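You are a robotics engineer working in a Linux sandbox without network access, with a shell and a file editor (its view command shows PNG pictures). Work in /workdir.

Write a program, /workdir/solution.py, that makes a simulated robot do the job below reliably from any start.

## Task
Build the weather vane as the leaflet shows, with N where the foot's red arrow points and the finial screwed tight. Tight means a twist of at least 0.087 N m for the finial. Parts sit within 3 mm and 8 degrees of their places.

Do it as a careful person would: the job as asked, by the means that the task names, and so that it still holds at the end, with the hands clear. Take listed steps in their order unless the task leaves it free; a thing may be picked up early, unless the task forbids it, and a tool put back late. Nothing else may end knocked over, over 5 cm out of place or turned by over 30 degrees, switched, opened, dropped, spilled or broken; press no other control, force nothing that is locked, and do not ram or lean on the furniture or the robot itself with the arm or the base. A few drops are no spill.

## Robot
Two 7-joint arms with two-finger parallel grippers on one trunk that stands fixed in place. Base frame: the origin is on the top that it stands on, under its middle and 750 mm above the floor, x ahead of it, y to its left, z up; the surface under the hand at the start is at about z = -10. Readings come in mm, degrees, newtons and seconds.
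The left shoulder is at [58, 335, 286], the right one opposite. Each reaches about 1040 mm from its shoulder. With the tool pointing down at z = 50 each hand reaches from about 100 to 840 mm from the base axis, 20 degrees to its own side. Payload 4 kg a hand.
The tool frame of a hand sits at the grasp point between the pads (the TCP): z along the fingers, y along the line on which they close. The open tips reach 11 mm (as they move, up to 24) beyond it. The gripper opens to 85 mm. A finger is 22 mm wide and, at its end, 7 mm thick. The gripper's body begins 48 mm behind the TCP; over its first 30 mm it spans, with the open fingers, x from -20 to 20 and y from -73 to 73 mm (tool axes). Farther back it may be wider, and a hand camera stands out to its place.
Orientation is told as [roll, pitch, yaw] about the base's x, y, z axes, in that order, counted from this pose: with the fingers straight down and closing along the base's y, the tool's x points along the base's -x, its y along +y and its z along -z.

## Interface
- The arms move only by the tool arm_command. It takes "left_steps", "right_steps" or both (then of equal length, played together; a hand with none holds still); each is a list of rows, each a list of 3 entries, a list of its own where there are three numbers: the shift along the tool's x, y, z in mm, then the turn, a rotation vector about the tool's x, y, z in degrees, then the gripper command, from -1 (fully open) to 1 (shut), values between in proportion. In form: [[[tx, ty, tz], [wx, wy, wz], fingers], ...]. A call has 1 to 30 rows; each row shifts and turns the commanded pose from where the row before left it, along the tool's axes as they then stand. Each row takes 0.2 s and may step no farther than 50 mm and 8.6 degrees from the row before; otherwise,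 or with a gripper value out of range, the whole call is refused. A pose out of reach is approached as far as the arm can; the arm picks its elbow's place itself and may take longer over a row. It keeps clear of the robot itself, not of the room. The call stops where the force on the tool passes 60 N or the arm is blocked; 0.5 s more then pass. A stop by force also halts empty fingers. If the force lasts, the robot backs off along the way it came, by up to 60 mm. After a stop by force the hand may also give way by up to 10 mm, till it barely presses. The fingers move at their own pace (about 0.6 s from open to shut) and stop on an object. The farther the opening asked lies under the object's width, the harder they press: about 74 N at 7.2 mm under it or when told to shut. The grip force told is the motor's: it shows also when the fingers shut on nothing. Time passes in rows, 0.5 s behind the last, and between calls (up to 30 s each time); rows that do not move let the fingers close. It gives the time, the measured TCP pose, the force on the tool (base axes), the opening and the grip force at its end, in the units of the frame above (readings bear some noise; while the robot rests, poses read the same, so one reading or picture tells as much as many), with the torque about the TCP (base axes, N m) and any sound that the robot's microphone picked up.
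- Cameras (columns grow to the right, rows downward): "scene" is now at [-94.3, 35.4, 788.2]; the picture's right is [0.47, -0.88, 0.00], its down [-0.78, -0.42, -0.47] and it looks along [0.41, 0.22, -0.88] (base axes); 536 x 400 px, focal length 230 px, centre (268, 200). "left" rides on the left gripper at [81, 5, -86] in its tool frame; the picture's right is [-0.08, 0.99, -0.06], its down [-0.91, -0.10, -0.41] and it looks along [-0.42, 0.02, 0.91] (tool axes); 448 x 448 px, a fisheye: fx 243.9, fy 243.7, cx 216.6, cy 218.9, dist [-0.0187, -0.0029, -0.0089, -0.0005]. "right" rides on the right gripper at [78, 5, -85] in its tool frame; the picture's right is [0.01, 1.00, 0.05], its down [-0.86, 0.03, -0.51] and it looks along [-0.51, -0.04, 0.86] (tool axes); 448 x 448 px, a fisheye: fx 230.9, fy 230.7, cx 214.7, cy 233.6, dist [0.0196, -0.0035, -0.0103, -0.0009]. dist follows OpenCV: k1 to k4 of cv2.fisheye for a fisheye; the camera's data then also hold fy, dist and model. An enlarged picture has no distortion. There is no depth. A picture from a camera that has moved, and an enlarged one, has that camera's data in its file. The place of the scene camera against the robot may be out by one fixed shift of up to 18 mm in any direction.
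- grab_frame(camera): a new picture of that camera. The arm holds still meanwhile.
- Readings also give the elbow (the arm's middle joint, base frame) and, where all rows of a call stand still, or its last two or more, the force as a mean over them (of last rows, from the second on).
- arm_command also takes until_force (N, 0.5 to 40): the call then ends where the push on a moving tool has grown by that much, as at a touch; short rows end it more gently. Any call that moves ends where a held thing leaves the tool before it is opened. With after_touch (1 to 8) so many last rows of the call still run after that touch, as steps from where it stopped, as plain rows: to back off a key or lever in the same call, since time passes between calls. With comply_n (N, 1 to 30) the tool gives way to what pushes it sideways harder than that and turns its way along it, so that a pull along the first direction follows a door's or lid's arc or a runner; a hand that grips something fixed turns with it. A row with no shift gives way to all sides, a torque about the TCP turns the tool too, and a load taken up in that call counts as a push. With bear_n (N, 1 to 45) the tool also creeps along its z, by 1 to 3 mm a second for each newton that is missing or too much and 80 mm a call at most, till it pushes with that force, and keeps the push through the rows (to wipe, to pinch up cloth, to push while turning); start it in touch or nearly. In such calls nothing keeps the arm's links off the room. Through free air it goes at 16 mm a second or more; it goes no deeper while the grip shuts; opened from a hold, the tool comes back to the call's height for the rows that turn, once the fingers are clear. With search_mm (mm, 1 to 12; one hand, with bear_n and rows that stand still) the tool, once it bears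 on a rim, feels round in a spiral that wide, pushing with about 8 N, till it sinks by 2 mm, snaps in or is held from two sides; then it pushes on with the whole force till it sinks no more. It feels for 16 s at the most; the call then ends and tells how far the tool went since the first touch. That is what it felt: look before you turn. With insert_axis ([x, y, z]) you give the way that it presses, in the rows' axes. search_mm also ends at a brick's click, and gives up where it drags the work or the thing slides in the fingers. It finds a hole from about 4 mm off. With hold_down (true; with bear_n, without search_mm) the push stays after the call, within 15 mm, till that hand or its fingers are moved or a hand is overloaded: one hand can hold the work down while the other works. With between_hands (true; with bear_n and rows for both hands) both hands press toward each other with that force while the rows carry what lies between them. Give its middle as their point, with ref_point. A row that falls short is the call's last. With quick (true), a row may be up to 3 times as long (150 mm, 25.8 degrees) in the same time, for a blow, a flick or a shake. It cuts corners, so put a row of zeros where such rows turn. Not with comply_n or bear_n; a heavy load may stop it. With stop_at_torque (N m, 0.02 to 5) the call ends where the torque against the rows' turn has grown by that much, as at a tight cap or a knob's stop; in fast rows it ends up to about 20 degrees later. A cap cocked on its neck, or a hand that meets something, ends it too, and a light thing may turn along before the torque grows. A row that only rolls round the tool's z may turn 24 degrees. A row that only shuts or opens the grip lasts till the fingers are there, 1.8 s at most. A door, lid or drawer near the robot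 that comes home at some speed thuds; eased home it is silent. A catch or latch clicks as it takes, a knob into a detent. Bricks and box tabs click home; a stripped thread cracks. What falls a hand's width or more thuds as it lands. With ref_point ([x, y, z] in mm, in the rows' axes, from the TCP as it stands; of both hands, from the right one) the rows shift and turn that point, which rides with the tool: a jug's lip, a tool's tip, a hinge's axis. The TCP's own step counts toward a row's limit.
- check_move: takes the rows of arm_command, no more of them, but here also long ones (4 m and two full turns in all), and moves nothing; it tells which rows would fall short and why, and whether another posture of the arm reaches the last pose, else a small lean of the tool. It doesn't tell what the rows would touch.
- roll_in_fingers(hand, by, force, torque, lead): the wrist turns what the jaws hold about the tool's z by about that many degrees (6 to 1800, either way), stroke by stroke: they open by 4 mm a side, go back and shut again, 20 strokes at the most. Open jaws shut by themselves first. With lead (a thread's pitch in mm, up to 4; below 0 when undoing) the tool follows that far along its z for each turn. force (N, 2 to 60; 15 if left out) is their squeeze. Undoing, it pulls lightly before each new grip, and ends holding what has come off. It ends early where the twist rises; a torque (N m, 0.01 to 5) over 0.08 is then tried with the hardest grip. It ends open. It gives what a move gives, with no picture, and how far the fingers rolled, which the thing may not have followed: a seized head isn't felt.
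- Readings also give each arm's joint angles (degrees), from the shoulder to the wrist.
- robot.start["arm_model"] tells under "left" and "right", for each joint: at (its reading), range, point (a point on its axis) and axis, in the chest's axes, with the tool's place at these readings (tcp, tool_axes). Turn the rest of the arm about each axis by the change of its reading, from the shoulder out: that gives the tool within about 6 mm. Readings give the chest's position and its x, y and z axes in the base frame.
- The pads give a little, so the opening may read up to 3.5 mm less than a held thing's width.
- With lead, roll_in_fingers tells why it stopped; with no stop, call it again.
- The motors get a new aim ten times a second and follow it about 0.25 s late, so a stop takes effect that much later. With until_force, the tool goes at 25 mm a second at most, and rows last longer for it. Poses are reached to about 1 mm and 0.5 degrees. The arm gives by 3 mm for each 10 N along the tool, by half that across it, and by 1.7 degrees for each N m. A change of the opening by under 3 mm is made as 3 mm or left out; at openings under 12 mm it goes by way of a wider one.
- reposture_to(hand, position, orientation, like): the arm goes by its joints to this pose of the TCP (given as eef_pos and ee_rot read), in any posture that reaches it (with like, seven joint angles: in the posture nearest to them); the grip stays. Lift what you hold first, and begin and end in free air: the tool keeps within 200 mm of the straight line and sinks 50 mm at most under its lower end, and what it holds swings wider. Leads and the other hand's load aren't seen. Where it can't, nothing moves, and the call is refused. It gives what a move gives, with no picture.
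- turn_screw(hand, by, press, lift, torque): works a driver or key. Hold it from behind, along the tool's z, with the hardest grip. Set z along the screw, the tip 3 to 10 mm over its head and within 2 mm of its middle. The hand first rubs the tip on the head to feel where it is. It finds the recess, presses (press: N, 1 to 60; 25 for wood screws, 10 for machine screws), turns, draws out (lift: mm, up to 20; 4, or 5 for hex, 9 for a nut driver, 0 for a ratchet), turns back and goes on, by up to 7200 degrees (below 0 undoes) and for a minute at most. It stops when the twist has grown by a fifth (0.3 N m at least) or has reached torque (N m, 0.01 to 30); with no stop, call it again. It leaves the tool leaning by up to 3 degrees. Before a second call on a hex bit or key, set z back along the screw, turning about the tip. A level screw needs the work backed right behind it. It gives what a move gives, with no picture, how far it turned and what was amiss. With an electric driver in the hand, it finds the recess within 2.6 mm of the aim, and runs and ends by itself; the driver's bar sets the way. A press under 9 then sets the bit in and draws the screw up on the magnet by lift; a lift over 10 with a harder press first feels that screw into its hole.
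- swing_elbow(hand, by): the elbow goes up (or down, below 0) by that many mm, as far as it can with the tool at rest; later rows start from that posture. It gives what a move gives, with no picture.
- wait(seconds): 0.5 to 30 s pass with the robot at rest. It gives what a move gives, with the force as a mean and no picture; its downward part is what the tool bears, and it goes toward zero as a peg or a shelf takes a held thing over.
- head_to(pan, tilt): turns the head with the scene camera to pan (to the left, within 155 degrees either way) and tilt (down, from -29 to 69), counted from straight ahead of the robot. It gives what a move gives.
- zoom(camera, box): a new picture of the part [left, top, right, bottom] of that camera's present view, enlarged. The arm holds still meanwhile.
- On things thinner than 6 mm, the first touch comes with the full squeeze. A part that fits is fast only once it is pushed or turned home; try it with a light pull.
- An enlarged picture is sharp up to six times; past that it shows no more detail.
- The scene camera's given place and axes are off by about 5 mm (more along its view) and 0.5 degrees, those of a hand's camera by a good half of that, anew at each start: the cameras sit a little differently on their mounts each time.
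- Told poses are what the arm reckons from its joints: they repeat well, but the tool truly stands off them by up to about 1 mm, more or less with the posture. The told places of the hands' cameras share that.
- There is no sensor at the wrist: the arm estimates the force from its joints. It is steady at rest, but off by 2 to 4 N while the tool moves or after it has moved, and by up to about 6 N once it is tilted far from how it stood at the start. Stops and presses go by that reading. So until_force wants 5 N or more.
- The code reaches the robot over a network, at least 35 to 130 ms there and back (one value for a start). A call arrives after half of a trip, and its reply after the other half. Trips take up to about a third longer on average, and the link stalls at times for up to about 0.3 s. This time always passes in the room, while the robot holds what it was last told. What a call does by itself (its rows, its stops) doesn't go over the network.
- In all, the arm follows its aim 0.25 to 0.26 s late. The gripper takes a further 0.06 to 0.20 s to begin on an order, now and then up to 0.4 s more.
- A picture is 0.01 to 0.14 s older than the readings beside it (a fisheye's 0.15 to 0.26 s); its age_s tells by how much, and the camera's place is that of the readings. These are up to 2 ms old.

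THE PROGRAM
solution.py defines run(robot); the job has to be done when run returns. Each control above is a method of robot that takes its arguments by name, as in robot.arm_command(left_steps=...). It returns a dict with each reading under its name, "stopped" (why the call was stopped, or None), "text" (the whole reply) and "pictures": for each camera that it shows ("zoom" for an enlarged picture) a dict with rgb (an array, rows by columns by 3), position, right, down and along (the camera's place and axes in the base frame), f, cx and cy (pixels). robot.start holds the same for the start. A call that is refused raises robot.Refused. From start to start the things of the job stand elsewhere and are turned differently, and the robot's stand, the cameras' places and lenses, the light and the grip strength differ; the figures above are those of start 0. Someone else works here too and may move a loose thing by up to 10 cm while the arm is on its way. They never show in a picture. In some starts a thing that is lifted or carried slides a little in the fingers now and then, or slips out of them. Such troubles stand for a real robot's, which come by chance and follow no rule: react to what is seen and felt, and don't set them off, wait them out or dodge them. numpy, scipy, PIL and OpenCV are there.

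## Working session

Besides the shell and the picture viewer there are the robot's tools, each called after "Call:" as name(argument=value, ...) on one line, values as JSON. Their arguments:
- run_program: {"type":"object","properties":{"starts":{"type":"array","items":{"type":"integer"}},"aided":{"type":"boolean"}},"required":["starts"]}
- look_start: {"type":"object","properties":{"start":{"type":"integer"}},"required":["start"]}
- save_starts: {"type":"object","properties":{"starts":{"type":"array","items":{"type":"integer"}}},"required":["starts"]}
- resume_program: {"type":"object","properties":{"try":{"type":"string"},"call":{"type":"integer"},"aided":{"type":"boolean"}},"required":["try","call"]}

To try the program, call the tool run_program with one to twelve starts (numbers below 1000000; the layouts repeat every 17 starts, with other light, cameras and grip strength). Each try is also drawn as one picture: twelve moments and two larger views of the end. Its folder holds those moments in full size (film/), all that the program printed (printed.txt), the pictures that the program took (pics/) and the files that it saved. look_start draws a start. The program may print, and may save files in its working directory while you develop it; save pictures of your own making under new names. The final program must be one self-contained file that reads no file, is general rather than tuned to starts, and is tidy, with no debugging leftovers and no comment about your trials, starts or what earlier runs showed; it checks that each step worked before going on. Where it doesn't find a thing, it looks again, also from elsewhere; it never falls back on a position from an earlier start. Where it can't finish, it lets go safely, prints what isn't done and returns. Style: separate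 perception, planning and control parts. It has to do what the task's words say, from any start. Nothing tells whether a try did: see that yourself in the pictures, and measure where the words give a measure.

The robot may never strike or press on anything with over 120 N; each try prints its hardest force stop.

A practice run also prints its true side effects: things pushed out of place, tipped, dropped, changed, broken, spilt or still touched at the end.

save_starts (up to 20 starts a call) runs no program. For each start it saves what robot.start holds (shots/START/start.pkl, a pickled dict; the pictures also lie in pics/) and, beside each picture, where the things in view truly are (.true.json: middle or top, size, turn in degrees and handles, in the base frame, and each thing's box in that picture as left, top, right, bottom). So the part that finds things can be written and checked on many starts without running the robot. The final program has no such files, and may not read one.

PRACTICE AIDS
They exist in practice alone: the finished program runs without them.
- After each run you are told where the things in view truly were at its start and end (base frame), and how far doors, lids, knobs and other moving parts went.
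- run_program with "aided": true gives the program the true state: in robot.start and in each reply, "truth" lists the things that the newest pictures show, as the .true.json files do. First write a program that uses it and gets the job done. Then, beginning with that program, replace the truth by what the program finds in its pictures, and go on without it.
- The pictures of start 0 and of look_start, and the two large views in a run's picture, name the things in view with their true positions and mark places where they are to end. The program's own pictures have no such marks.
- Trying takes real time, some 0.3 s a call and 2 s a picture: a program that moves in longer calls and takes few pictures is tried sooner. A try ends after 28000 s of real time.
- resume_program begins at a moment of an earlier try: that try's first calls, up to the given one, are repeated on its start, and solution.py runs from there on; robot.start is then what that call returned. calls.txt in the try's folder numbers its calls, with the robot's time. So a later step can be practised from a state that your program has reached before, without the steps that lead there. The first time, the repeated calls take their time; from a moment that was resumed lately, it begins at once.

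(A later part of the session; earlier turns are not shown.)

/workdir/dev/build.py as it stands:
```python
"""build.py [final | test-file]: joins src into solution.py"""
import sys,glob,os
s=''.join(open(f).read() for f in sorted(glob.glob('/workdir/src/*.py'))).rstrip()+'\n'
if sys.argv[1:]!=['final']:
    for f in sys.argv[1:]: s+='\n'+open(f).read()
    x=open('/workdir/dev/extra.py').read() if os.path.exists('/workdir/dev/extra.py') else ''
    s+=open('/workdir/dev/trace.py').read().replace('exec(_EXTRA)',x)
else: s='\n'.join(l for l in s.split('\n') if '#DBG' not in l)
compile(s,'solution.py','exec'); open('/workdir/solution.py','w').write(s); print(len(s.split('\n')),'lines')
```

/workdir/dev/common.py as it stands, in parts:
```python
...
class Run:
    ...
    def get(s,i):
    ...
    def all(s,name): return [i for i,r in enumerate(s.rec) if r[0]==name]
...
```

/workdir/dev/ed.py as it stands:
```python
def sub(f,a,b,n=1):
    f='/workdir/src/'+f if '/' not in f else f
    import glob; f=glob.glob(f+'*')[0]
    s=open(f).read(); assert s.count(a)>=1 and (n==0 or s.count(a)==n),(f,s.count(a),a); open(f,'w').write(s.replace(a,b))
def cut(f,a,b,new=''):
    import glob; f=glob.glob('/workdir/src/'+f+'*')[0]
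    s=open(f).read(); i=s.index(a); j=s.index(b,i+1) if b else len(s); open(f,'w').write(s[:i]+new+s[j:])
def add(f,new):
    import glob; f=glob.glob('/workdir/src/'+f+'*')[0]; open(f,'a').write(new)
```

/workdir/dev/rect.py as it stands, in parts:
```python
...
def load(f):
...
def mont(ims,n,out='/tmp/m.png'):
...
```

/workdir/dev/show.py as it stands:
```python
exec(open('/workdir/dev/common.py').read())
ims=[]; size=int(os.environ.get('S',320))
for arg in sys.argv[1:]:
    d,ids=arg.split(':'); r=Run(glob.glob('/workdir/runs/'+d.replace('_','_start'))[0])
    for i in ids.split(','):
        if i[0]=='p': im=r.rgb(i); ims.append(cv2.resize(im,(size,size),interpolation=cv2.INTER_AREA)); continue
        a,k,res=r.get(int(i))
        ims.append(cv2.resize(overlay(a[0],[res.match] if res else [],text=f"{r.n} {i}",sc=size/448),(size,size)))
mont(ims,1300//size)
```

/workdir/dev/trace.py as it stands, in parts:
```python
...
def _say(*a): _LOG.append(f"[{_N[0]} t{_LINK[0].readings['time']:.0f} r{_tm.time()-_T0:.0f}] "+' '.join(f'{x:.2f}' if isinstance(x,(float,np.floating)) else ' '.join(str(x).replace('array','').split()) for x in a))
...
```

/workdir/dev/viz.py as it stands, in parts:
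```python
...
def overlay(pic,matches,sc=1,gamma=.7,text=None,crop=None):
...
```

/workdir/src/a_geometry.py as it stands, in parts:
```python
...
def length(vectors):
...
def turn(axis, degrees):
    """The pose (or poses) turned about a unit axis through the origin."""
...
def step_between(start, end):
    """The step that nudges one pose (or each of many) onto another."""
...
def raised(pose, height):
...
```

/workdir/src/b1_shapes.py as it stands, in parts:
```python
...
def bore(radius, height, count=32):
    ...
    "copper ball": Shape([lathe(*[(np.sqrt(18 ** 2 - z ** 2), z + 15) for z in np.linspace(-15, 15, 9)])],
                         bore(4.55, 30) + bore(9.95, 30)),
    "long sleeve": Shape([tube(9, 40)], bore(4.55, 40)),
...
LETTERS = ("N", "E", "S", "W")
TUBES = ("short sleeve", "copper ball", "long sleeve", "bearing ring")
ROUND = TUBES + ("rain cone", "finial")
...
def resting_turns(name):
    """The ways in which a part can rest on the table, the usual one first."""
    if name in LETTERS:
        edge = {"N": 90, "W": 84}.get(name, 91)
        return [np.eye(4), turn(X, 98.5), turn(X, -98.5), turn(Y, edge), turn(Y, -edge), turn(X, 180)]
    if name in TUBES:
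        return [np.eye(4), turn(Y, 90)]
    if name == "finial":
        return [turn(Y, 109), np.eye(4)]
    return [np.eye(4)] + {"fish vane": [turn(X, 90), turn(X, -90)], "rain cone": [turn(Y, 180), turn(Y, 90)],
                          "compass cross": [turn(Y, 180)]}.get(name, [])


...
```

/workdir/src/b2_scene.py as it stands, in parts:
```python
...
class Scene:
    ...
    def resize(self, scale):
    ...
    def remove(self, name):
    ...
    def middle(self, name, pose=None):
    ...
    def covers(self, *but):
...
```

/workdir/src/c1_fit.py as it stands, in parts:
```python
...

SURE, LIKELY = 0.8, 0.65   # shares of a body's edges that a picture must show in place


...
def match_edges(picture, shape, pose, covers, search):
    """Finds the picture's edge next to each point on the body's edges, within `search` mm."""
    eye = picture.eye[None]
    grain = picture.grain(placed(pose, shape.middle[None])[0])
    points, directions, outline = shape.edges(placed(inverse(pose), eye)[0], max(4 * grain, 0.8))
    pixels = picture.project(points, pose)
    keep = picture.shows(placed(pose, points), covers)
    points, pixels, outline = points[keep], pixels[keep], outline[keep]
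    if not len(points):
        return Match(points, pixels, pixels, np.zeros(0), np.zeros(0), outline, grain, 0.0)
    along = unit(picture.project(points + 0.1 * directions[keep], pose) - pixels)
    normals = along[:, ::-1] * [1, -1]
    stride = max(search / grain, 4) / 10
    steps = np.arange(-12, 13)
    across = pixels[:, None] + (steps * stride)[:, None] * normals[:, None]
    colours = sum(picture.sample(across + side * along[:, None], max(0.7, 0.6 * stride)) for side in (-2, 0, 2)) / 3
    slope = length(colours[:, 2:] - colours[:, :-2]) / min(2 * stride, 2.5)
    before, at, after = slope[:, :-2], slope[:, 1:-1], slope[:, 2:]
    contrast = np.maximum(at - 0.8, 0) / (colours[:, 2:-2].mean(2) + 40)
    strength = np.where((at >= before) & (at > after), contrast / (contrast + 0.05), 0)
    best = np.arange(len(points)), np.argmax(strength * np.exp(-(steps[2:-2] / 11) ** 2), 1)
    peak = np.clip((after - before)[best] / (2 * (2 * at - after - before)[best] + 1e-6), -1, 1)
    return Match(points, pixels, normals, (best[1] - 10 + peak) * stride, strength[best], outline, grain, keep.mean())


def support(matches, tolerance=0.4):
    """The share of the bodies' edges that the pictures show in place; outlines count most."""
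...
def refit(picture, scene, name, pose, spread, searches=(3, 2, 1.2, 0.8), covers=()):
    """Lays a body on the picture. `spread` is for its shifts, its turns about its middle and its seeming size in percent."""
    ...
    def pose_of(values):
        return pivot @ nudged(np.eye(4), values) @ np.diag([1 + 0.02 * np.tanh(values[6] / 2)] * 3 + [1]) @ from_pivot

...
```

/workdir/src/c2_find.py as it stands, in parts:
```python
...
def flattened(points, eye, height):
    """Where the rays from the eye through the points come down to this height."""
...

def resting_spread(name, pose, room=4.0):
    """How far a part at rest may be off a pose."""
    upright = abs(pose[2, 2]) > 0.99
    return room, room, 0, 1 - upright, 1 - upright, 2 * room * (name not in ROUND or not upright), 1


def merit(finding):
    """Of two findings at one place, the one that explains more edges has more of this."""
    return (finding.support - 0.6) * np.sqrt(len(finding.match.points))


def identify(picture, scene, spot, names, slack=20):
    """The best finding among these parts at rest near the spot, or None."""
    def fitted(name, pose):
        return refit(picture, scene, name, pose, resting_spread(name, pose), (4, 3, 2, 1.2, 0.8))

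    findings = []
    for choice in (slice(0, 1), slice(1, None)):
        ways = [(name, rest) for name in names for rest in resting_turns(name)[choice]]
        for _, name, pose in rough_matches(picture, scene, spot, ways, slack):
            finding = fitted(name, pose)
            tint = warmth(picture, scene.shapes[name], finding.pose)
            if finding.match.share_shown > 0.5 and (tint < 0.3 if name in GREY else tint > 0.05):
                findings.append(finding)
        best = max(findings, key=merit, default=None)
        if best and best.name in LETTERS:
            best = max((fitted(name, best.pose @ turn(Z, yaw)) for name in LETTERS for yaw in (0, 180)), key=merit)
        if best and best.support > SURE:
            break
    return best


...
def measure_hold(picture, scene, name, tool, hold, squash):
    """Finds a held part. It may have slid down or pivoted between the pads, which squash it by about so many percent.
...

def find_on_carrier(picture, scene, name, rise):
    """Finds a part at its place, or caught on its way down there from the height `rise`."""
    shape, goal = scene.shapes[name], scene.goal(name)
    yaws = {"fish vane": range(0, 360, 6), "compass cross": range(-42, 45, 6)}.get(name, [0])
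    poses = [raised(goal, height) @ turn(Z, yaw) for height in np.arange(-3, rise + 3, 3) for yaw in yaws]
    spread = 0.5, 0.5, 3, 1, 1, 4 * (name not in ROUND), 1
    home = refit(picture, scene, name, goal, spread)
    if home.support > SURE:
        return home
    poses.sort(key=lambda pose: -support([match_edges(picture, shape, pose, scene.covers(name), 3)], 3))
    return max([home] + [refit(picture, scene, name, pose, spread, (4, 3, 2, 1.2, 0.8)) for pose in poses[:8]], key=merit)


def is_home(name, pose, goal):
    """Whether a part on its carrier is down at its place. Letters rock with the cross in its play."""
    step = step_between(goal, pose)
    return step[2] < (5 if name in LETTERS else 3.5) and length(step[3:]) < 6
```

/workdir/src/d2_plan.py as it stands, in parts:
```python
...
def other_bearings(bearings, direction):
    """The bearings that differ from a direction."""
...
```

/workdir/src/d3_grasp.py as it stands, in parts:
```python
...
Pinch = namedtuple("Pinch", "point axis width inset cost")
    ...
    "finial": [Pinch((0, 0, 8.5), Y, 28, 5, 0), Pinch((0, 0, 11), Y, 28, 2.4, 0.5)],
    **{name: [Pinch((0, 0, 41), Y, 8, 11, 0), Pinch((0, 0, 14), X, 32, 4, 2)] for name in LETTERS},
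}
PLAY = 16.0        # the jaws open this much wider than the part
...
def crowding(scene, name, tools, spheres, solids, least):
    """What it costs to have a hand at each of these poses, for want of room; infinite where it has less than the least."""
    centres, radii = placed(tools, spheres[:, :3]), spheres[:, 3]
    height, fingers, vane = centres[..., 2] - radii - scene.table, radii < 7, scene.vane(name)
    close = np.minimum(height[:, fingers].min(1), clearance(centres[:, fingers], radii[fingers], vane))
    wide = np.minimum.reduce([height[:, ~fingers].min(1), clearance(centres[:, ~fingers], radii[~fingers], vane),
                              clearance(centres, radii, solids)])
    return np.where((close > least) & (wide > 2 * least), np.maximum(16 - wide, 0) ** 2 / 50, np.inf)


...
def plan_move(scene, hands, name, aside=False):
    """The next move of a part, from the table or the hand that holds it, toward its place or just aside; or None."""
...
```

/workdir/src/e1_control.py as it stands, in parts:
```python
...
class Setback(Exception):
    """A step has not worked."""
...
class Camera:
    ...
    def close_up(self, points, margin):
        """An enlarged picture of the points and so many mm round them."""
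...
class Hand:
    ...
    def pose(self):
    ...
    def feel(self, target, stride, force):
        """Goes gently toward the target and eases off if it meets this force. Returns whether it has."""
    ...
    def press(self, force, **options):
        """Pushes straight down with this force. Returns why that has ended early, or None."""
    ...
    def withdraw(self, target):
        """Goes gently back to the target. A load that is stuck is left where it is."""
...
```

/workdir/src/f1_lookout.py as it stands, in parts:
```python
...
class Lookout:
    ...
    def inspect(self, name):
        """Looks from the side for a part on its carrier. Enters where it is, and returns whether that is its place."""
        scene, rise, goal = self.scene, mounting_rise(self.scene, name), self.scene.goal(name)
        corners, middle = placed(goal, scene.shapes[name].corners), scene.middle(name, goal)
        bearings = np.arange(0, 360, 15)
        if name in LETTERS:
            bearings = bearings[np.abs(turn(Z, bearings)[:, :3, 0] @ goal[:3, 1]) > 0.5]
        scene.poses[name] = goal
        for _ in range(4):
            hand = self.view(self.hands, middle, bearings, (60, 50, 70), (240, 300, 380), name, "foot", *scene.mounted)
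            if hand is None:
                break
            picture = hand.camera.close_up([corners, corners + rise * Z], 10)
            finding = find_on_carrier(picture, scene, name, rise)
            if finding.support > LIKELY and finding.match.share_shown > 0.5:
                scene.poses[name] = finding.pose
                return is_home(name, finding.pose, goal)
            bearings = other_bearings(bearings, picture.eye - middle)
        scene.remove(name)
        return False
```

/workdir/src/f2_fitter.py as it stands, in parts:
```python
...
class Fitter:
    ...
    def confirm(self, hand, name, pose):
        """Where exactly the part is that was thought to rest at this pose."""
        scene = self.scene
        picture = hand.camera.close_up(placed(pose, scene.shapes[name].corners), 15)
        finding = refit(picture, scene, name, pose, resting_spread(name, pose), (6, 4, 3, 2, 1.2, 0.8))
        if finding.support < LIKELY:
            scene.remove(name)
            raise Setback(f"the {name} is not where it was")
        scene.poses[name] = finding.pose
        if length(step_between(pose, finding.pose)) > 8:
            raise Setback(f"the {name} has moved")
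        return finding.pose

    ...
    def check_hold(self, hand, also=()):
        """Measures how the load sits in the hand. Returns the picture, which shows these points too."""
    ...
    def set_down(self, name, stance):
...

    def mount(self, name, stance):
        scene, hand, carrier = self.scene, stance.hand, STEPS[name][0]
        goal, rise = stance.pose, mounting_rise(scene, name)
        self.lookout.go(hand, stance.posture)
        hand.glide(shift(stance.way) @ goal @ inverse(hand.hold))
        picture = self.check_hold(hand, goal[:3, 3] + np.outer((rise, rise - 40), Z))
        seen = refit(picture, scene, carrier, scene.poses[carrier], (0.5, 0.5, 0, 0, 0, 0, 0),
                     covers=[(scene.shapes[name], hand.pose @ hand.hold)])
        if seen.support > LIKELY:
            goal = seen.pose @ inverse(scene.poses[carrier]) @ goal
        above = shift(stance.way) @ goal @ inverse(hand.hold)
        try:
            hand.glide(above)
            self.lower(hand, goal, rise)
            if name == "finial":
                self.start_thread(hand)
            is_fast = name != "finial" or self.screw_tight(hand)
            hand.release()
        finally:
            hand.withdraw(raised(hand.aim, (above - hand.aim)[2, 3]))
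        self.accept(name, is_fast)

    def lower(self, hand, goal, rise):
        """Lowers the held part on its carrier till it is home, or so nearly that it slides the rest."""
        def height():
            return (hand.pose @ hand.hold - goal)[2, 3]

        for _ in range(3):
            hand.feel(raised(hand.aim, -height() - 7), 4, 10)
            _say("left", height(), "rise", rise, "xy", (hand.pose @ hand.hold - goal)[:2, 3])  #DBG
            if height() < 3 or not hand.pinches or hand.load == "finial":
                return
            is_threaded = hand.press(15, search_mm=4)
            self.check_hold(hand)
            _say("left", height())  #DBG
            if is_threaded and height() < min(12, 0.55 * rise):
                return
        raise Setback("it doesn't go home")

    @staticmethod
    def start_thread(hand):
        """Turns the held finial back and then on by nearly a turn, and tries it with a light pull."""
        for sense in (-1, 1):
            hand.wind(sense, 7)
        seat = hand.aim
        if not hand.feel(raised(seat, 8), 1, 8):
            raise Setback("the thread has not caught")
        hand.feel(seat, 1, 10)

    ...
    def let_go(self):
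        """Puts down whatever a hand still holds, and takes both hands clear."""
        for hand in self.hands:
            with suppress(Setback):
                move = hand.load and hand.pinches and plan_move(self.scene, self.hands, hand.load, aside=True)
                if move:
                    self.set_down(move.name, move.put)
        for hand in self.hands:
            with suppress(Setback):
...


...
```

```bash
cd /workdir && cat > /tmp/e.py <<'E'
import sys; sys.path.insert(0,'/workdir/dev')
from ed import *
sub('d3','''    **{name: [Pinch((0, 0, 41), Y, 8, 11, 0), Pinch((0, 0, 14), X, 32, 4, 2)] for name in LETTERS},
''','''    **dict.fromkeys(LETTERS, [Pinch((0, 0, 41), Y, 8, 11, 0), Pinch((0, 0, 14), X, 32, 4, 2),
                              Pinch((0, 0, 14), X, 32, 1.5, 2.7)]),
''')
sub('d3','''    return np.where((close > least) & (wide > 2 * least), np.maximum(16 - wide, 0) ** 2 / 50, np.inf)''',
'''    cost = np.maximum(16 - wide, 0) ** 2 / 50 + np.maximum(7 - wide, 0) ** 2 / 4
    return np.where((close > least) & (wide > 2 * least), cost, np.inf)''')
sub('c1','1 + 0.02 * np.tanh(values[6] / 2)','1 + 0.03 * np.tanh(values[6] / 3)')
cut('c2','def find_on_carrier','def is_home','''def find_on_carrier(picture, scene, name, rise):
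    """Finds a part at its place, or caught on its way down there from the height `rise`."""
    shape, goal = scene.shapes[name], scene.goal(name)
    yaws = {"fish vane": range(0, 360, 6), "compass cross": range(-42, 45, 6)}.get(name, [0])
    poses = [raised(goal, height) @ turn(Z, yaw) for height in np.arange(-3, rise + 3, 3) for yaw in yaws]
    spread = 0.5, 0.5, 3, 1, 1, 4 * (name not in ROUND), 1
    home = refit(picture, scene, name, goal, spread)
    if home.support > SURE:
        return home
    poses.sort(key=lambda pose: -support([match_edges(picture, shape, pose, scene.covers(name), 3)], 3))
    return max([home] + [refit(picture, scene, name, pose, spread, (4, 3, 2, 1.2, 0.8)) for pose in poses[:8]], key=merit)


''')
sub('f1','''            picture = hand.camera.close_up([corners, corners + rise * Z], 10)
            finding = find_on_carrier(picture, scene, name, rise)
            if finding.support > LIKELY and finding.match.share_shown > 0.5:
                scene.poses[name] = finding.pose
                return is_home(name, finding.pose, goal)
''','''            for height, needed in ((3, SURE), (rise, LIKELY), (3, LIKELY)):
                picture = hand.camera.close_up([corners, corners + height * Z], 14)
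                finding = find_on_carrier(picture, scene, name, height)
                if finding.support > needed and finding.match.share_shown > 0.5:
                    scene.poses[name] = finding.pose
                    return is_home(name, finding.pose, goal)
''')
E
python3 /tmp/e.py; grep -h find_on_carrier runs/02[67]*/log.txt | awk '{s=$(NF-2); n=$7; if(s<0.82) print}' | cut -c1-200 | sed -E 's/ t[0-9]+ r[0-9]+//' | head -40; grep -h find_on_carrier runs/02[67]*/log.txt | wc -l
```

```text
[151] find_on_carrier#76 0.1s p55 rain cone off [-0.2 -0.1 0.1 -0. 0.1 0. ] sup 0.80 sh 0.83
[180] find_on_carrier#84 0.1s p60 short sleeve off [-0.3 -0.1 0.3 -0. 0. -0. ] sup 0.78 sh 0.79
[317] find_on_carrier#124 0.3s p85 E off [ 1.4 -0.4 -0.6 0.8 -0.6 -0.5] sup 0.80 sh 0.98
[158] find_on_carrier#89 0.4s p61 rain cone off [-0.1 0. -0.9 0.1 0. -0. ] sup 0.76 sh 0.57
[190] find_on_carrier#104 0.1s p70 short sleeve off [ 0.1 0.1 0.3 0. 0. -0. ] sup 0.72 sh 0.81
[162] find_on_carrier#88 0.1s p59 rain cone off [-0.1 0. -1.6 0. 0.1 0. ] sup 0.78 sh 0.59
[306] find_on_carrier#129 0.2s p85 W off [ 0.9 0.9 -4.1 -1.3 0.9 -0.1] sup 0.77 sh 0.94
[459] find_on_carrier#176 3.1s p116 fish vane off [ -0.4 0.4 -0.1 0.6 0.5 -13.2] sup 0.80 sh 0.94
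[184] find_on_carrier#93 0.3s p63 short sleeve off [-0.1 0.2 -0.5 -0. -0. -0. ] sup 0.64 sh 0.73
[187] find_on_carrier#94 0.2s p64 short sleeve off [ 0. -0. 26.3 -0. 0. 0. ] sup 0.54 sh 0.89
[263] find_on_carrier#117 0.2s p79 S off [-1. 2.9 -1. 0.1 -1.2 -0.2] sup 0.65 sh 0.96
[311] find_on_carrier#134 0.2s p90 W off [-1.3 1.5 -1.8 -0.9 -1.1 -0.5] sup 0.54 sh 0.96
[314] find_on_carrier#135 0.3s p91 W off [-0. -0.1 12.5 0.4 0.2 0.8] sup 0.45 sh 1.00
[381] find_on_carrier#168 0.2s p111 E off [ 0.3 -0.8 1. -0.2 -0.5 -0.8] sup 0.71 sh 1.00
[485] find_on_carrier#205 3.2s p135 fish vane off [ 0.3 -0.1 2.4 -0.3 -0.4 -0.2] sup 0.74 sh 0.97
[359] find_on_carrier#155 0.2s p102 copper ball off [ 0.3 -0.1 0.5 0. 0. 0. ] sup 0.53 sh 0.86
[362] find_on_carrier#156 0.2s p103 copper ball off [ 0.1 -0. 3.2 -0. 0. 0. ] sup 0.55 sh 0.86
[423] find_on_carrier#171 0.1s p113 bearing ring off [ 0. 0. 52.2 -0. 0. 0. ] sup 0.42 sh 1.00
[426] find_on_carrier#172 0.1s p114 bearing ring off [-0. -0. 50.5 -0. 0.1 0. ] sup 0.47 sh 1.00
[430] find_on_carrier#173 0.1s p115 bearing ring off [ 0. -0. 54.8 -0. -0. 0. ] sup 0.40 sh 1.00
[433] find_on_carrier#174 0.1s p116 bearing ring off [ 0. 0. 46.7 0.2 -0. -0. ] sup 0.58 sh 1.00
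[155] find_on_carrier#90 0.2s p62 rain cone off [-0.1 -0.1 0. 0. 0. -0. ] sup 0.77 sh 0.88
[184] find_on_carrier#98 0.1s p67 short sleeve off [-0.2 -0. 0.2 -0. -0. -0. ] sup 0.75 sh 0.84
[179] find_on_carrier#95 0.3s p65 short sleeve off [ 0.1 0.1 -0.5 -0. 0. 0. ] sup 0.77 sh 0.55
[180] find_on_carrier#94 0.2s p64 short sleeve off [ 0.2 -0.1 0.6 0. 0. 0. ] sup 0.79 sh 0.82
[195] find_on_carrier#111 0.2s p72 rain cone off [ 0.2 0.1 -0.4 0.1 -0.1 -0. ] sup 0.71 sh 0.59
[444] find_on_carrier#198 0.3s p127 copper ball off [ 0. -0. 86.1 -0. -0.1 0. ] sup 0.48 sh 1.00
[447] find_on_carrier#199 0.4s p128 copper ball off [ 0. -0.1 91.7 0. -0. 0. ] sup 0.45 sh 1.00
[454] find_on_carrier#200 0.5s p129 copper ball off [-0. -0. 89.9 -0.1 -0.1 0. ] sup 0.50 sh 1.00
[461] find_on_carrier#201 0.2s p130 copper ball off [-0. 0. 34.9 -0. -0. 0. ] sup 0.38 sh 0.85
[464] find_on_carrier#202 0.2s p131 copper ball off [ -0. -0. 111.4 -0. -0. -0. ] sup 0.35 sh 0.81
[467] find_on_carrier#203 0.1s p132 copper ball off [ -0. 0. 108.9 0. 0. -0. ] sup 0.65 sh 0.76
[470] find_on_carrier#204 0.1s p133 copper ball off [ 0. -0. 107.5 0. -0. -0. ] sup 0.37 sh 0.81
[473] find_on_carrier#205 0.1s p134 copper ball off [ 0. -0. 110.9 0. -0. -0. ] sup 0.48 sh 0.79
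[512] find_on_carrier#224 0.3s p147 copper ball off [ 0. 0. 116.7 -0. -0. 0. ] sup 0.50 sh 1.00
[516] find_on_carrier#225 0.2s p148 copper ball off [-0.1 -0.1 89.6 -0.1 -0. 0. ] sup 0.52 sh 1.00
[523] find_on_carrier#226 0.2s p149 copper ball off [-0. 0.1 89.7 -0. -0.1 0. ] sup 0.48 sh 0.85
[526] find_on_carrier#227 0.2s p150 copper ball off [ 0. 0. 2.1 -0. 0. 0. ] sup 0.40 sh 0.87
[529] find_on_carrier#228 0.2s p151 copper ball off [ 0. 0. 2.1 -0. -0. 0. ] sup 0.37 sh 0.87
[532] find_on_carrier#229 0.2s p152 copper ball off [-0. 0.1 89.6 -0. -0.1 0. ] sup 0.50 sh 0.86
238
```

```bash
cd /workdir && grep -E "copper ball" runs/027_start111/log.txt | sed -E 's/ t[0-9]+ r[0-9]+//' | cut -c1-190 | sed -n '1,32p'; grep -l "find_on_carrier#155 0.2s p102" runs/02[67]*/log.txt;  grep -l "find_on_carrier#134 0.2s p90" runs/02[67]*/log.txt; grep -l "find_on_carrier#171 0.1s p113" runs/02[67]*/log.txt
```

```text
[87] identify#27 2.0s p26 [222. 605.6 -5.8] copper ball [219. 604.2 -5.8] yaw 0.00 lean 0.00 sup 0.92 shown 1.00
[355] plan_step#160 1.6s ===== copper ball l2.3 t27 w34.9 at [219. 604. -6.] > l1.5 t27 w34.9 at [194. 136. 68.] True
[360] refit#161 0.0s p103 copper ball d [ 0.6 -0.1 0. 0. 0. 0. ] sup 0.97 shown 1.00
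[362] refit#162 0.0s p104 copper ball d [-0.1 0.4 0. 0. 0. 0. ] sup 0.96 shown 1.00
[366] measure_hold#163 0.6s p105 copper ball dw [-0.2 -0.5 -0. ] rt [-0. 0. -0.] sup 0.95 sh 0.94
[366] plan_step#164 0.4s ===== copper ball held > l2.5 t27 w34.9 at [194. 136. 68.] True
[372] identify#166 0.2s p107 [287.1 64. -5.8] copper ball [292.9 74.8 11.5] yaw -147.31 lean 89.96 sup 0.61 shown 0.73
[379] identify#176 0.2s p112 [268.7 59.9 -5.8] copper ball [278.3 67.4 -5.8] yaw 0.00 lean 0.00 sup 0.81 shown 1.00
[379] plan_step#177 2.2s ===== copper ball r3.5 t27 w34.9 at [278. 67. -6.]/ > r0.9 t27 w34.9 at [194. 136. 68.] True
[393] refit#178 0.0s p113 copper ball d [1.8 1.1 0. 0. 0. 0. ] sup 0.73 shown 0.99
[395] refit#179 0.0s p114 copper ball d [ 0.4 -0.2 0. 0. 0. 0. ] sup 0.79 shown 0.91
[399] measure_hold#180 0.2s p115 copper ball dw [ 0.7 -0.9 -0. ] rt [-0. 0. -0.] sup 0.74 sh 0.88
[399] plan_step#181 0.1s ===== copper ball held > r0.7 t27 w34.9 at [194. 136. 68.] True
[403] measure_hold#182 0.5s p116 copper ball dw [0. 0.2 0. ] rt [0. 0. 0.] sup 0.82 sh 0.87
[407] measure_hold#184 0.2s p117 copper ball dw [ 0.2 -0.2 -0. ] rt [ 0. -0. 0.] sup 0.86 sh 0.87
[410] measure_hold#185 0.2s p118 copper ball dw [-0.3 -0.1 -0. ] rt [ 0. -0. 0.] sup 0.84 sh 0.88
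[413] measure_hold#186 0.4s p119 copper ball dw [0.4 0. 0. ] rt [-0. 0. 0.] sup 0.79 sh 0.87
[414] plan_step#187 0.1s ===== copper ball held > r0.6 t27 w34.9 at [194. 136. 68.] True
[417] measure_hold#188 0.2s p120 copper ball dw [ 0.3 -0.1 -0. ] rt [-0. -0. -0.] sup 0.79 sh 0.86
[421] measure_hold#190 0.3s p121 copper ball dw [ 0.2 0.3 -12. ] rt [ 0. -0. 0.] sup 0.79 sh 0.91
[424] measure_hold#191 0.2s p122 copper ball dw [-0. 0.2 -0. ] rt [ 0. -0. 0.] sup 0.76 sh 0.91
[427] measure_hold#192 0.5s p123 copper ball dw [ 0.1 -0.1 -3. ] rt [0. 0. 0.] sup 0.79 sh 0.91
[428] plan_step#193 0.2s ===== copper ball held > r0.7 t27 w34.9 at [194. 136. 68.] True
[431] measure_hold#194 0.2s p124 copper ball dw [0.1 0.1 0. ] rt [0. 0. 0.] sup 0.74 sh 0.92
[435] measure_hold#196 0.2s p125 copper ball dw [-0.1 -0.2 -0. ] rt [ 0. -0. 0.] sup 0.77 sh 0.93
[438] measure_hold#197 0.5s p126 copper ball dw [ 0. 0.1 -0. ] rt [ 0. -0. 0.] sup 0.76 sh 0.84
[444] find_on_carrier#198 0.3s p127 copper ball off [ 0. -0. 86.1 -0. -0.1 0. ] sup 0.48 sh 1.00
[447] find_on_carrier#199 0.4s p128 copper ball off [ 0. -0.1 91.7 0. -0. 0. ] sup 0.45 sh 1.00
[454] find_on_carrier#200 0.5s p129 copper ball off [-0. -0. 89.9 -0.1 -0.1 0. ] sup 0.50 sh 1.00
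[461] find_on_carrier#201 0.2s p130 copper ball off [-0. 0. 34.9 -0. -0. 0. ] sup 0.38 sh 0.85
[464] find_on_carrier#202 0.2s p131 copper ball off [ -0. -0. 111.4 -0. -0. -0. ] sup 0.35 sh 0.81
[467] find_on_carrier#203 0.1s p132 copper ball off [ -0. 0. 108.9 0. 0. -0. ] sup 0.65 sh 0.76
runs/027_start103/log.txt
runs/026_start6/log.txt
runs/027_start103/log.txt
```

```bash
cd /workdir && S=260 python3 dev/show.py 027_111:27,166,176,178,179,182 027_103:155,156 026_6:134,135
```

```text
(no output)
```

View /tmp/m.png

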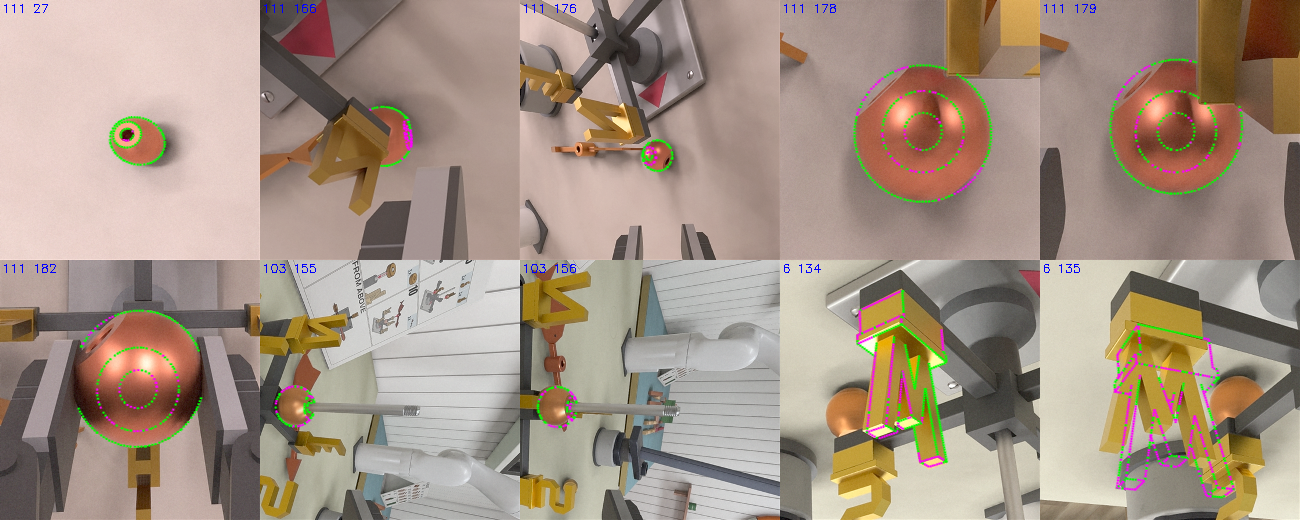

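```bash
cd /workdir && cat > /tmp/e.py <<'E'
import sys; sys.path.insert(0,'/workdir/dev')
from ed import *
sub('c1','''    contrast = np.maximum(at - 0.8, 0) / (colours[:, 2:-2].mean(2) + 40)
''','''    shading = PROM * np.percentile(slope, 25, axis=1, keepdims=True)
    contrast = np.maximum(at - np.maximum(shading, 0.8), 0) / (colours[:, 2:-2].mean(2) + 40)
''')
sub('c1','SURE, LIKELY = 0.8, 0.65 ','PROM=2\nSURE, LIKELY = 0.8, 0.65 ')
E
python3 /tmp/e.py; cat > /tmp/p.py <<'E'
exec(open('/workdir/dev/common.py').read())
from collections import defaultdict
D=defaultdict(list)
for d in sorted(glob.glob('/workdir/runs/02[67]_*'))[int(sys.argv[1])::2]:
    r=Run(d)
    for kind in('refit','measure_hold','find_on_carrier','identify'):
        for i in r.all(kind):
            a,k,res=r.get(i)
            if res is None: continue
            if kind=='refit' and 'covers' in k: continue
            o=[]
            for PROM in (0,1.5,2,3):
                if kind=='measure_hold' and res.name=='rain cone': o.append(res.support); continue
                o.append(refit(a[0],a[1],res.name,res.pose,(.5,.5,.5,0,0,0,1.5),(2,1.2,.8)).support)
            D[kind].append((r.n,i,res.name,*o))
pickle.dump(dict(D),open(f'/tmp/p{sys.argv[1]}.pkl','wb'))
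E
python3 /tmp/p.py 0 & python3 /tmp/p.py 1; wait; cat > /tmp/q.py <<'E'
import pickle,numpy as np
np.set_printoptions(precision=2,suppress=True)
A,B=[pickle.load(open(f'/tmp/p{i}.pkl','rb')) for i in (0,1)]
for k in A:
    R=A[k]+B[k]; S=np.array([r[3:] for r in R]); bad=np.array([r[0]==111 and r[1]>170 and r[2]=='copper ball' for r in R])
    g=(S[:,0]>.7)&~bad
    print(k,g.sum(),'good',[np.percentile(S[g],p,axis=0) for p in (1,5,25,50)],'ball',S[bad].mean(0),S[bad].max(0),'low',S[S[:,0]<.62].mean(0))
    print([(r[0],r[1],r[2][:5],*np.round(r[3:],2).tolist()) for r,x in zip(R,g) if x and r[5]<.68])
E
python3 /tmp/q.py
```

```text
refit 504 good [array([0.78, 0.74, 0.72, 0.64]), array([0.85, 0.82, 0.8 , 0.71]), array([0.93, 0.9 , 0.88, 0.83]), array([0.95, 0.94, 0.92, 0.88])] ball [0.79 0.71 0.65 0.53] [0.84 0.75 0.7  0.61] low [0.41 0.23 0.17 0.12]
[(16, 171, 'fish ', 0.73, 0.69, 0.68, 0.62)]
measure_hold 429 good [array([0.77, 0.73, 0.71, 0.68]), array([0.82, 0.79, 0.78, 0.74]), array([0.9 , 0.89, 0.87, 0.84]), array([0.93, 0.93, 0.92, 0.9 ])] ball [0.77 0.64 0.58 0.46] [0.84 0.76 0.71 0.62] low [0.38 0.33 0.31 0.29]
[(2, 173, 'fish ', 0.75, 0.71, 0.64, 0.55), (114, 186, 'fish ', 0.83, 0.69, 0.66, 0.59)]
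find_on_carrier 182 good [array([0.75, 0.69, 0.66, 0.61]), array([0.8 , 0.77, 0.74, 0.67]), array([0.88, 0.85, 0.84, 0.8 ]), array([0.92, 0.91, 0.9 , 0.87])] ball [0.45 0.39 0.35 0.29] [0.57 0.52 0.45 0.41] low [0.47 0.39 0.34 0.27]
[(6, 134, 'W', 0.71, 0.68, 0.66, 0.65), (106, 156, 'long ', 0.9, 0.81, 0.67, 0.62), (16, 96, 'rain ', 0.84, 0.7, 0.64, 0.48), (103, 155, 'coppe', 0.72, 0.66, 0.64, 0.54)]
identify 511 good [array([0.71, 0.56, 0.51, 0.43]), array([0.78, 0.71, 0.66, 0.54]), array([0.87, 0.83, 0.79, 0.71]), array([0.9 , 0.88, 0.85, 0.79])] ball [0.38 0.28 0.26 0.22] [0.83 0.82 0.77 0.68] low [0.41 0.32 0.28 0.22]
[(6, 39, 'coppe', 0.71, 0.59, 0.58, 0.44), (6, 56, 'W', 0.79, 0.72, 0.67, 0.54), (6, 66, 'W', 0.78, 0.65, 0.63, 0.47), (102, 33, 'short', 0.75, 0.65, 0.62, 0.58), (102, 41, 'short', 0.71, 0.44, 0.43, 0.42), (106, 62, 'E', 0.74, 0.6, 0.54, 0.46), (106, 68, 'S', 0.71, 0.62, 0.59, 0.53), (106, 74, 'E', 0.76, 0.68, 0.57, 0.49), (11, 64, 'beari', 0.84, 0.71, 0.65, 0.55), (111, 67, 'S', 0.94, 0.73, 0.68, 0.62), (111, 329, 'finia', 0.7, 0.51, 0.46, 0.45), (3, 39, 'beari', 0.8, 0.71, 0.68, 0.45), (11, 66, 'beari', 0.77, 0.68, 0.67, 0.64), (16, 23, 'fish ', 0.83, 0.66, 0.56, 0.47), (16, 31, 'W', 0.83, 0.72, 0.67, 0.6), (16, 75, 'long ', 0.72, 0.65, 0.59, 0.46), (16, 83, 'long ', 0.76, 0.47, 0.43, 0.39), (3, 39, 'beari', 0.78, 0.71, 0.63, 0.46), (3, 62, 'S', 0.7, 0.63, 0.59, 0.48), (7, 33, 'beari', 0.75, 0.61, 0.53, 0.48), (7, 118, 'beari', 0.74, 0.6, 0.55, 0.49), (7, 132, 'W', 0.83, 0.7, 0.59, 0.54), (7, 136, 'beari', 0.84, 0.63, 0.62, 0.56), (103, 213, 'finia', 0.82, 0.75, 0.67, 0.54), (107, 79, 'long ', 0.74, 0.44, 0.44, 0.42), (110, 33, 'beari', 0.81, 0.69, 0.64, 0.55), (110, 121, 'N', 0.77, 0.65, 0.6, 0.51), (117, 45, 'N', 0.79, 0.72, 0.68, 0.56), (117, 50,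 'beari', 0.8, 0.69, 0.62, 0.6), (117, 253, 'beari', 0.71, 0.55, 0.47, 0.44), (117, 283, 'finia', 0.77, 0.68, 0.65, 0.57), (7, 39, 'beari', 0.74, 0.58, 0.54, 0.43), (7, 47, 'beari', 0.81, 0.56, 0.5, 0.49)]
```

```bash
cd /workdir && cat > /tmp/e.py <<'E'
import sys; sys.path.insert(0,'/workdir/dev')
from ed import *
sub('c1','PROM * np','1.5 * np')
sub('c1','PROM=2\nSURE, LIKELY = 0.8, 0.65 ','SURE, LIKELY = 0.78, 0.63 ')
sub('b1','bore(4.55, 30) + bore(9.95, 30)),','6 * bore(4.55, 30) + bore(9.95, 30)),   # little but its bore tells how it lies')
sub('b1','''    if name in TUBES:
''','''    if name == "copper ball":
        return list(turn(Y, [0, 90, 72, 55, 38]))
    if name in TUBES:
''')
cut('c2','def resting_spread','def merit','''def resting_spread(name, pose, room=4.0):
    """How far a part at rest may be off a pose."""
    upright = abs(pose[2, 2]) > 0.99
    tilt = 0 if upright else 8 if name == "copper ball" else 1
    return room, room, 0, tilt, tilt, 2 * room * (name not in ROUND or not upright), 1


''')
cut('c2','def find_on_carrier','def is_home','''def find_on_carrier(picture, scene, name, rise):
    """Finds a part at its place, or caught on its way down there from the height `rise`."""
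    shape, goal = scene.shapes[name], scene.goal(name)
    yaws = {"fish vane": range(0, 360, 6), "compass cross": range(-42, 45, 6)}.get(name, [0])
    poses = [raised(goal, height) @ turn(Z, yaw) for height in np.arange(-3, rise + 3, 3) for yaw in yaws]
    play = 2 if name in LETTERS else 0.5
    spread, searches = (play, play, 3, 1, 1, 4 * (name not in ROUND), 1), (2 + 2 * play, 2 + play, 3, 2, 1.2, 0.8)
    home = refit(picture, scene, name, goal, spread, searches)
    if home.support > SURE:
        return home
    poses.sort(key=lambda pose: -support([match_edges(picture, shape, pose, scene.covers(name), 3)], 3))
    return max([home] + [refit(picture, scene, name, pose, spread, searches) for pose in poses[:8]], key=merit)


''')
cut('f1','            for height, needed in','            bearings = other_bearings(bearings, picture.eye - middle)\n        scene.remove','''            findings = []
            for height in (3, rise):
                if not findings or findings[0].support < SURE:
                    picture = hand.camera.close_up([corners, corners + height * Z], 14)
                    findings.append(find_on_carrier(picture, scene, name, height))
            finding = max(findings, key=lambda each: each.support)
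            is_there = is_home(name, finding.pose, goal)
            if finding.support > (LIKELY if is_there else 0.7) and finding.match.share_shown > 0.5:
                scene.poses[name] = finding.pose
                return is_there
''')
E
python3 /tmp/e.py; cat > /tmp/p.py <<'E'
exec(open('/workdir/dev/common.py').read())
r=Run('/workdir/runs/027_start111'); ims=[]
for i in (27,166,176,161,178,179):
    a,k,res=r.get(i); sc=a[1]; sc.poses.pop('copper ball',None)
    t=time.time(); f=identify(a[0],sc,flattened(sc.middle(res.name,res.pose),a[0].eye,sc.table),['copper ball'],12)
    u=refit(a[0],sc,res.name,res.pose,resting_spread(res.name,res.pose))
    print(i,f.pose[:3,2],sc.middle(f.name,f.pose),round(f.support,2),round(u.support,2),round(time.time()-t,1)); ims.append(cv2.resize(overlay(a[0],[f.match]),(260,260)))
for i in (163,180,182,184,185,188,194): 
    a,k,res=r.get(i); print(i,round(measure_hold(*a).support,2),end='; ')
print()
for d in sorted(glob.glob('/workdir/runs/02[67]_*')):
    r=Run(d)
    for i in r.all('find_on_carrier'):
        a,k,res=r.get(i)
        if res.name not in LETTERS+('copper ball',): continue
        f=find_on_carrier(*a)
        if f.support<.8 and not(r.n==111 and i>190) or r.n==111 and i>190 and f.support>.55: print(r.n,i,f.name,step_between(a[1].goal(f.name),f.pose),round(f.support,2),round(res.support,2))
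mont(ims,5)
E
python3 /tmp/p.py
```

```text
27 [0. 0. 1.] [219.08 603.91   8.68] 0.85 0.86 0.1
166 [ 0.96  0.26 -0.11] [280.32  69.11  11.5 ] 0.93 0.93 0.3
176 [-1.   -0.08 -0.02] [280.17  69.08  11.5 ] 0.79 0.71 0.2
161 [0. 0. 1.] [219.52 604.07   8.68] 0.97 0.97 0.1
178 [ 0.97  0.24 -0.09] [280.26  68.4   11.5 ] 0.96 0.58 0.4
179 [-0.97 -0.23  0.12] [280.26  68.44  11.42] 0.9 0.67 0.4
163 0.94; 180 0.58; 182 0.65; 184 0.65; 185 0.65; 188 0.6; 194 0.52; 
16 152 copper ball [-0.13 -0.06 -0.9   0.08 -0.03 -0.  ] 0.79 0.88
103 155 copper ball [ 0.02 -0.01 -2.3   0.02  0.   -0.  ] 0.42 0.53
103 156 copper ball [ 0.01 -0.02 87.14 -0.02 -0.03 -0.  ] 0.46 0.55
106 148 copper ball [-0.08 -0.01  0.97  0.05  0.02 -0.  ] 0.79 0.83
110 162 copper ball [-0.31  0.06  0.68 -0.01 -0.06 -0.  ] 0.77 0.84
115 168 copper ball [ 0.07 -0.02 -0.41 -0.05  0.01  0.  ] 0.74 0.83
```

View /tmp/m.png

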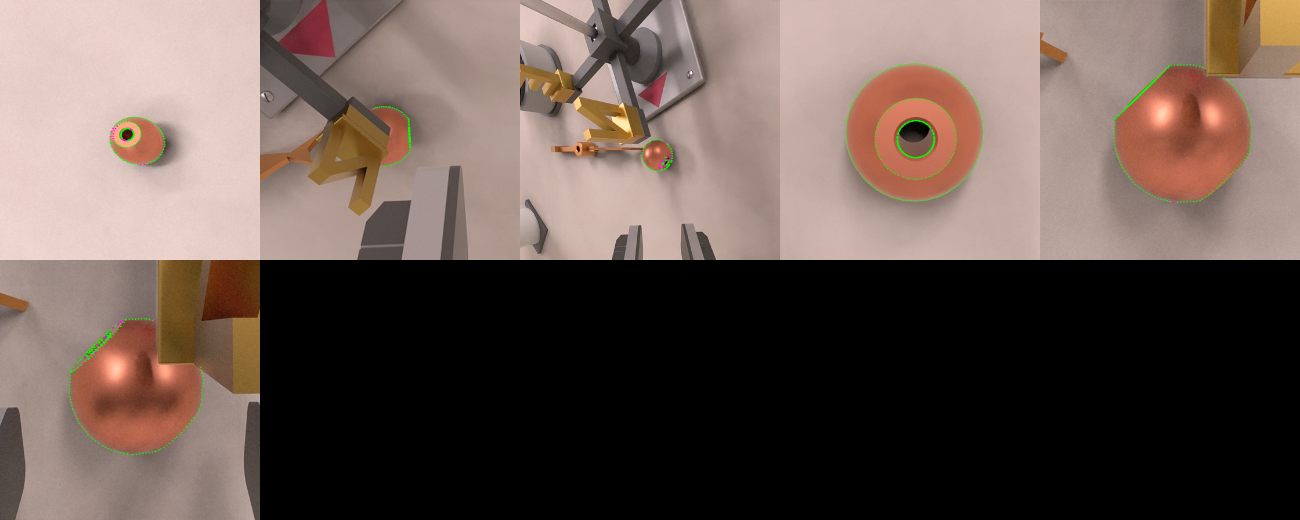

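```bash
cd /workdir && cat > /tmp/e.py <<'E'
import sys; sys.path.insert(0,'/workdir/dev')
from ed import *
sub('c1','SURE, LIKELY = 0.78, 0.63 ','SURE, PLAIN, LIKELY = 0.78, 0.69, 0.63 ')
sub('f1','(LIKELY if is_there else 0.7)','(LIKELY if is_there else PLAIN)')
sub('f2','''        if finding.support < LIKELY:
            scene.remove(name)''','''        if finding.support < PLAIN:
            scene.remove(name)''')
sub('f2','''            hand.withdraw(raised(hand.aim, (above - hand.aim)[2, 3]))
''','''            hand.withdraw(raised(hand.aim, (above - hand.aim)[2, 3]))
            self.put_aside(hand)
''')
sub('f2','''    def mount(self, name, stance):
''','''    def put_aside(self, hand):
        """Puts down whatever the hand still holds."""
        move = hand.load and hand.pinches and plan_move(self.scene, self.hands, hand.load, aside=True)
        if move:
            self.set_down(move.name, move.put)

    def mount(self, name, stance):
        """Puts the held part on its carrier and looks whether it is home. If it won't go on, it is put aside."""
''')
sub('f2','''                move = hand.load and hand.pinches and plan_move(self.scene, self.hands, hand.load, aside=True)
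                if move:
                    self.set_down(move.name, move.put)
''','''                self.put_aside(hand)
''')
sub('f2','''        """Puts down whatever a hand still holds, and takes both hands clear."""''','''        """Leaves both hands empty and clear."""''')
E
python3 /tmp/e.py; grep -h -A4 "search_mm" runs/02[67]*/log.txt | grep -E "search_mm|left -?[0-9]" | sed -E 's/ t[0-9]+ r[0-9]+//' | cut -c1-330 | head -30; grep -c search_mm runs/02[67]*/log.txt | grep -v ":0"
```

```text
[148]  arm_ l 8 {'bear_n': 15, 'search_mm': 4} [248.5, 289.2, 22.5] F [-0.3, 0.9, -1.0] gap 52.10 26.70 stopped in row 8 (left hand): it sank and bears again, or is held from two sides; the commanded pose is now the measured one 
[149] left -0.07
[215]  arm_ l 8 {'bear_n': 15, 'search_mm': 4} [231.8, 277.9, 75.5] F [-1.1, -0.5, -3.2] gap 25.60 33.60 stopped in row 8 (left hand): it sank and bears again, or is held from two sides; the commanded pose is now the measured one 
[216] left 0.66
[398]  arm_ l 8 {'bear_n': 15, 'search_mm': 4} [232.9, 276.7, 140.2] F [-4.5, -1.2, 2.6] gap 17.30 32.50  
[399] left 6.78
[400] left 0.98 rise 85.85 xy [-0.5 -0.3]
[452]  arm_ l 8 {'bear_n': 15, 'search_mm': 4} [231.7, 277.3, 173.1] F [1.3, -1.4, 3.5] gap 20.90 32.80  
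[453] left 1.90
[454] left 2.00 rise 37.24 xy [-0.7 -2.5]
[282]  arm_ l 8 {'bear_n': 15, 'search_mm': 4} [349.3, -26.3, 111.1] F [-3.5, 4.3, 8.4] gap 8.40 44.60  
[283] left -1.25
[284] left -0.75 rise 11.49 xy [ 0.2 -1.9]
[371]  arm_ r 8 {'bear_n': 15, 'search_mm': 4} [259.6, -96.6, 70.8] F [-0.5, 10.7, 9.0] gap 34.00 44.50  
[372] left -4.43
[373] left -4.72 rise 11.49 xy [ 1.1 -2.2]
[229]  arm_ r 8 {'bear_n': 15, 'search_mm': 4} [386.3, 220.7, 85.1] F [-1.7, -0.8, 0.4] gap 27.60 91.80 stopped in row 8 (right hand): it sank and bears again, or is held from two sides; the commanded pose is now the measured one 
[230] left 1.16
[206]  arm_ r 8 {'bear_n': 15, 'search_mm': 4} [301.7, -154.1, 84.4] F [-2.3, 3.0, -4.4] gap 27.60 92.90 stopped in row 8 (right hand): it sank and bears again, or is held from two sides; the commanded pose is now the measured one 
[207] left 4.22
[142]  arm_ l 8 {'bear_n': 15, 'search_mm': 4} [266.4, 253.3, 24.3] F [-0.5, -2.3, 2.1] gap 54.40 17.30 stopped in row 8 (left hand): it sank and bears again, or is held from two sides; the commanded pose is now the measured one 
[143] left 0.72
[354]  arm_ r 8 {'bear_n': 15, 'search_mm': 4} [261.1, 163.0, 106.8] F [1.1, 0.3, 3.7] gap 8.30 30.70  
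[355] left -1.61
[406]  arm_ r 8 {'bear_n': 15, 'search_mm': 4} [202.0, 136.1, 211.2] F [0.2, 4.0, 7.0] gap 34.40 70.00  
[407] left 116.52
[408] left 116.43 rise 114.59 xy [0. 5.2]
[409]  arm_ r 8 {'bear_n': 15, 'search_mm': 4} [195.2, 135.1, 210.6] F [-0.9, 4.0, 11.6] gap 34.40 69.60  
[410] left 115.93
[411] left 114.96 rise 114.59 xy [-9. 4.8]
runs/026_start14/log.txt:1
runs/026_start2/log.txt:3
runs/026_start6/log.txt:2
runs/027_start103/log.txt:1
runs/027_start107/log.txt:1
runs/027_start110/log.txt:2
runs/027_start111/log.txt:10
runs/027_start7/log.txt:1
```

```bash
cd /workdir && cat > /tmp/e.py <<'E'
import sys; sys.path.insert(0,'/workdir/dev')
from ed import *
cut('f2','    def lower(self','    @staticmethod\n    def start_thread','''    def lower(self, hand, goal, rise):
        """Lowers the held part on its carrier till it is home, or so nearly that it slides the rest."""
        def offset():
            return (hand.pose @ hand.hold - goal)[:3, 3]

        for _ in range(3):
            hand.feel(raised(hand.aim, -offset()[2] - 7), 4, 10)
            _say("left", offset(), "rise", rise)  #DBG
            if offset()[2] < 3 or not hand.pinches or hand.load == "finial":
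                return
            is_threaded = hand.press(15, search_mm=4)
            self.check_hold(hand)
            _say("left", offset())  #DBG
            if is_threaded and offset()[2] < min(12, 0.55 * rise):
                return
            if length(offset()[:2]) > 4.5:
                break
        raise Setback("it doesn't go home")

''')
E
python3 /tmp/e.py; python3 dev/build.py; (python3 dev/plan_all.py 7 1 3 13 > /tmp/a.txt &  python3 dev/plan_all.py 15 10 9 2 > /tmp/b.txt; wait); cat /tmp/a.txt /tmp/b.txt
```

```text
1977 lines
7 74s compa:[long  l2.5 t45>1.2 t45 d55 z172 e321][l4.0 t54>2.9 t54 d86 z258 e360] S:[l4.4 t54*>4.6 t54 d101 z120 e139] finia:[r6.7 t-26/>1.5 t-26 d25 z140 e299][r4.3 t64*>4.1 t-45 d123 z161 e328][r1.2 t0>1.1 t0 d74 z258 e360]
1 83s
3 57s coppe:[l1.0 t27>1.5 t27 d56 z251 e58]
13 83s finia:[l0.5 t-1>0.5 t-1 d36 z112 e333][l4.6 t64*>3.8 t-45 d91 z147 e291][r0.8 t0>0.7 t0 d48 z250 e276]
15 132s finia:[l2.5 t-1>2.5 t-1 d165 z180 e305][l4.7 t64*>4.5 t-45 d145 z176 e272][r0.7 t0>0.6 t0 d40 z257 e259]
10 85s compa:[E l0.5 t18>0.5 t18 d26 z191 e242][r2.7 t54>1.5 t54 d53 z258 e360]
9 74s finia:[l2.7 t-8>1.6 t-8 d102 z159 e244][l4.3 t64*>4.4 t-45 d142 z150 e250][r0.9 t0>0.6 t0 d43 z258 e322]
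2 54s S:[r0.5 t0>0.6 t0 d36 z133 e281][r4.7 t54*>3.5 t54 d140 z161 e271]
```

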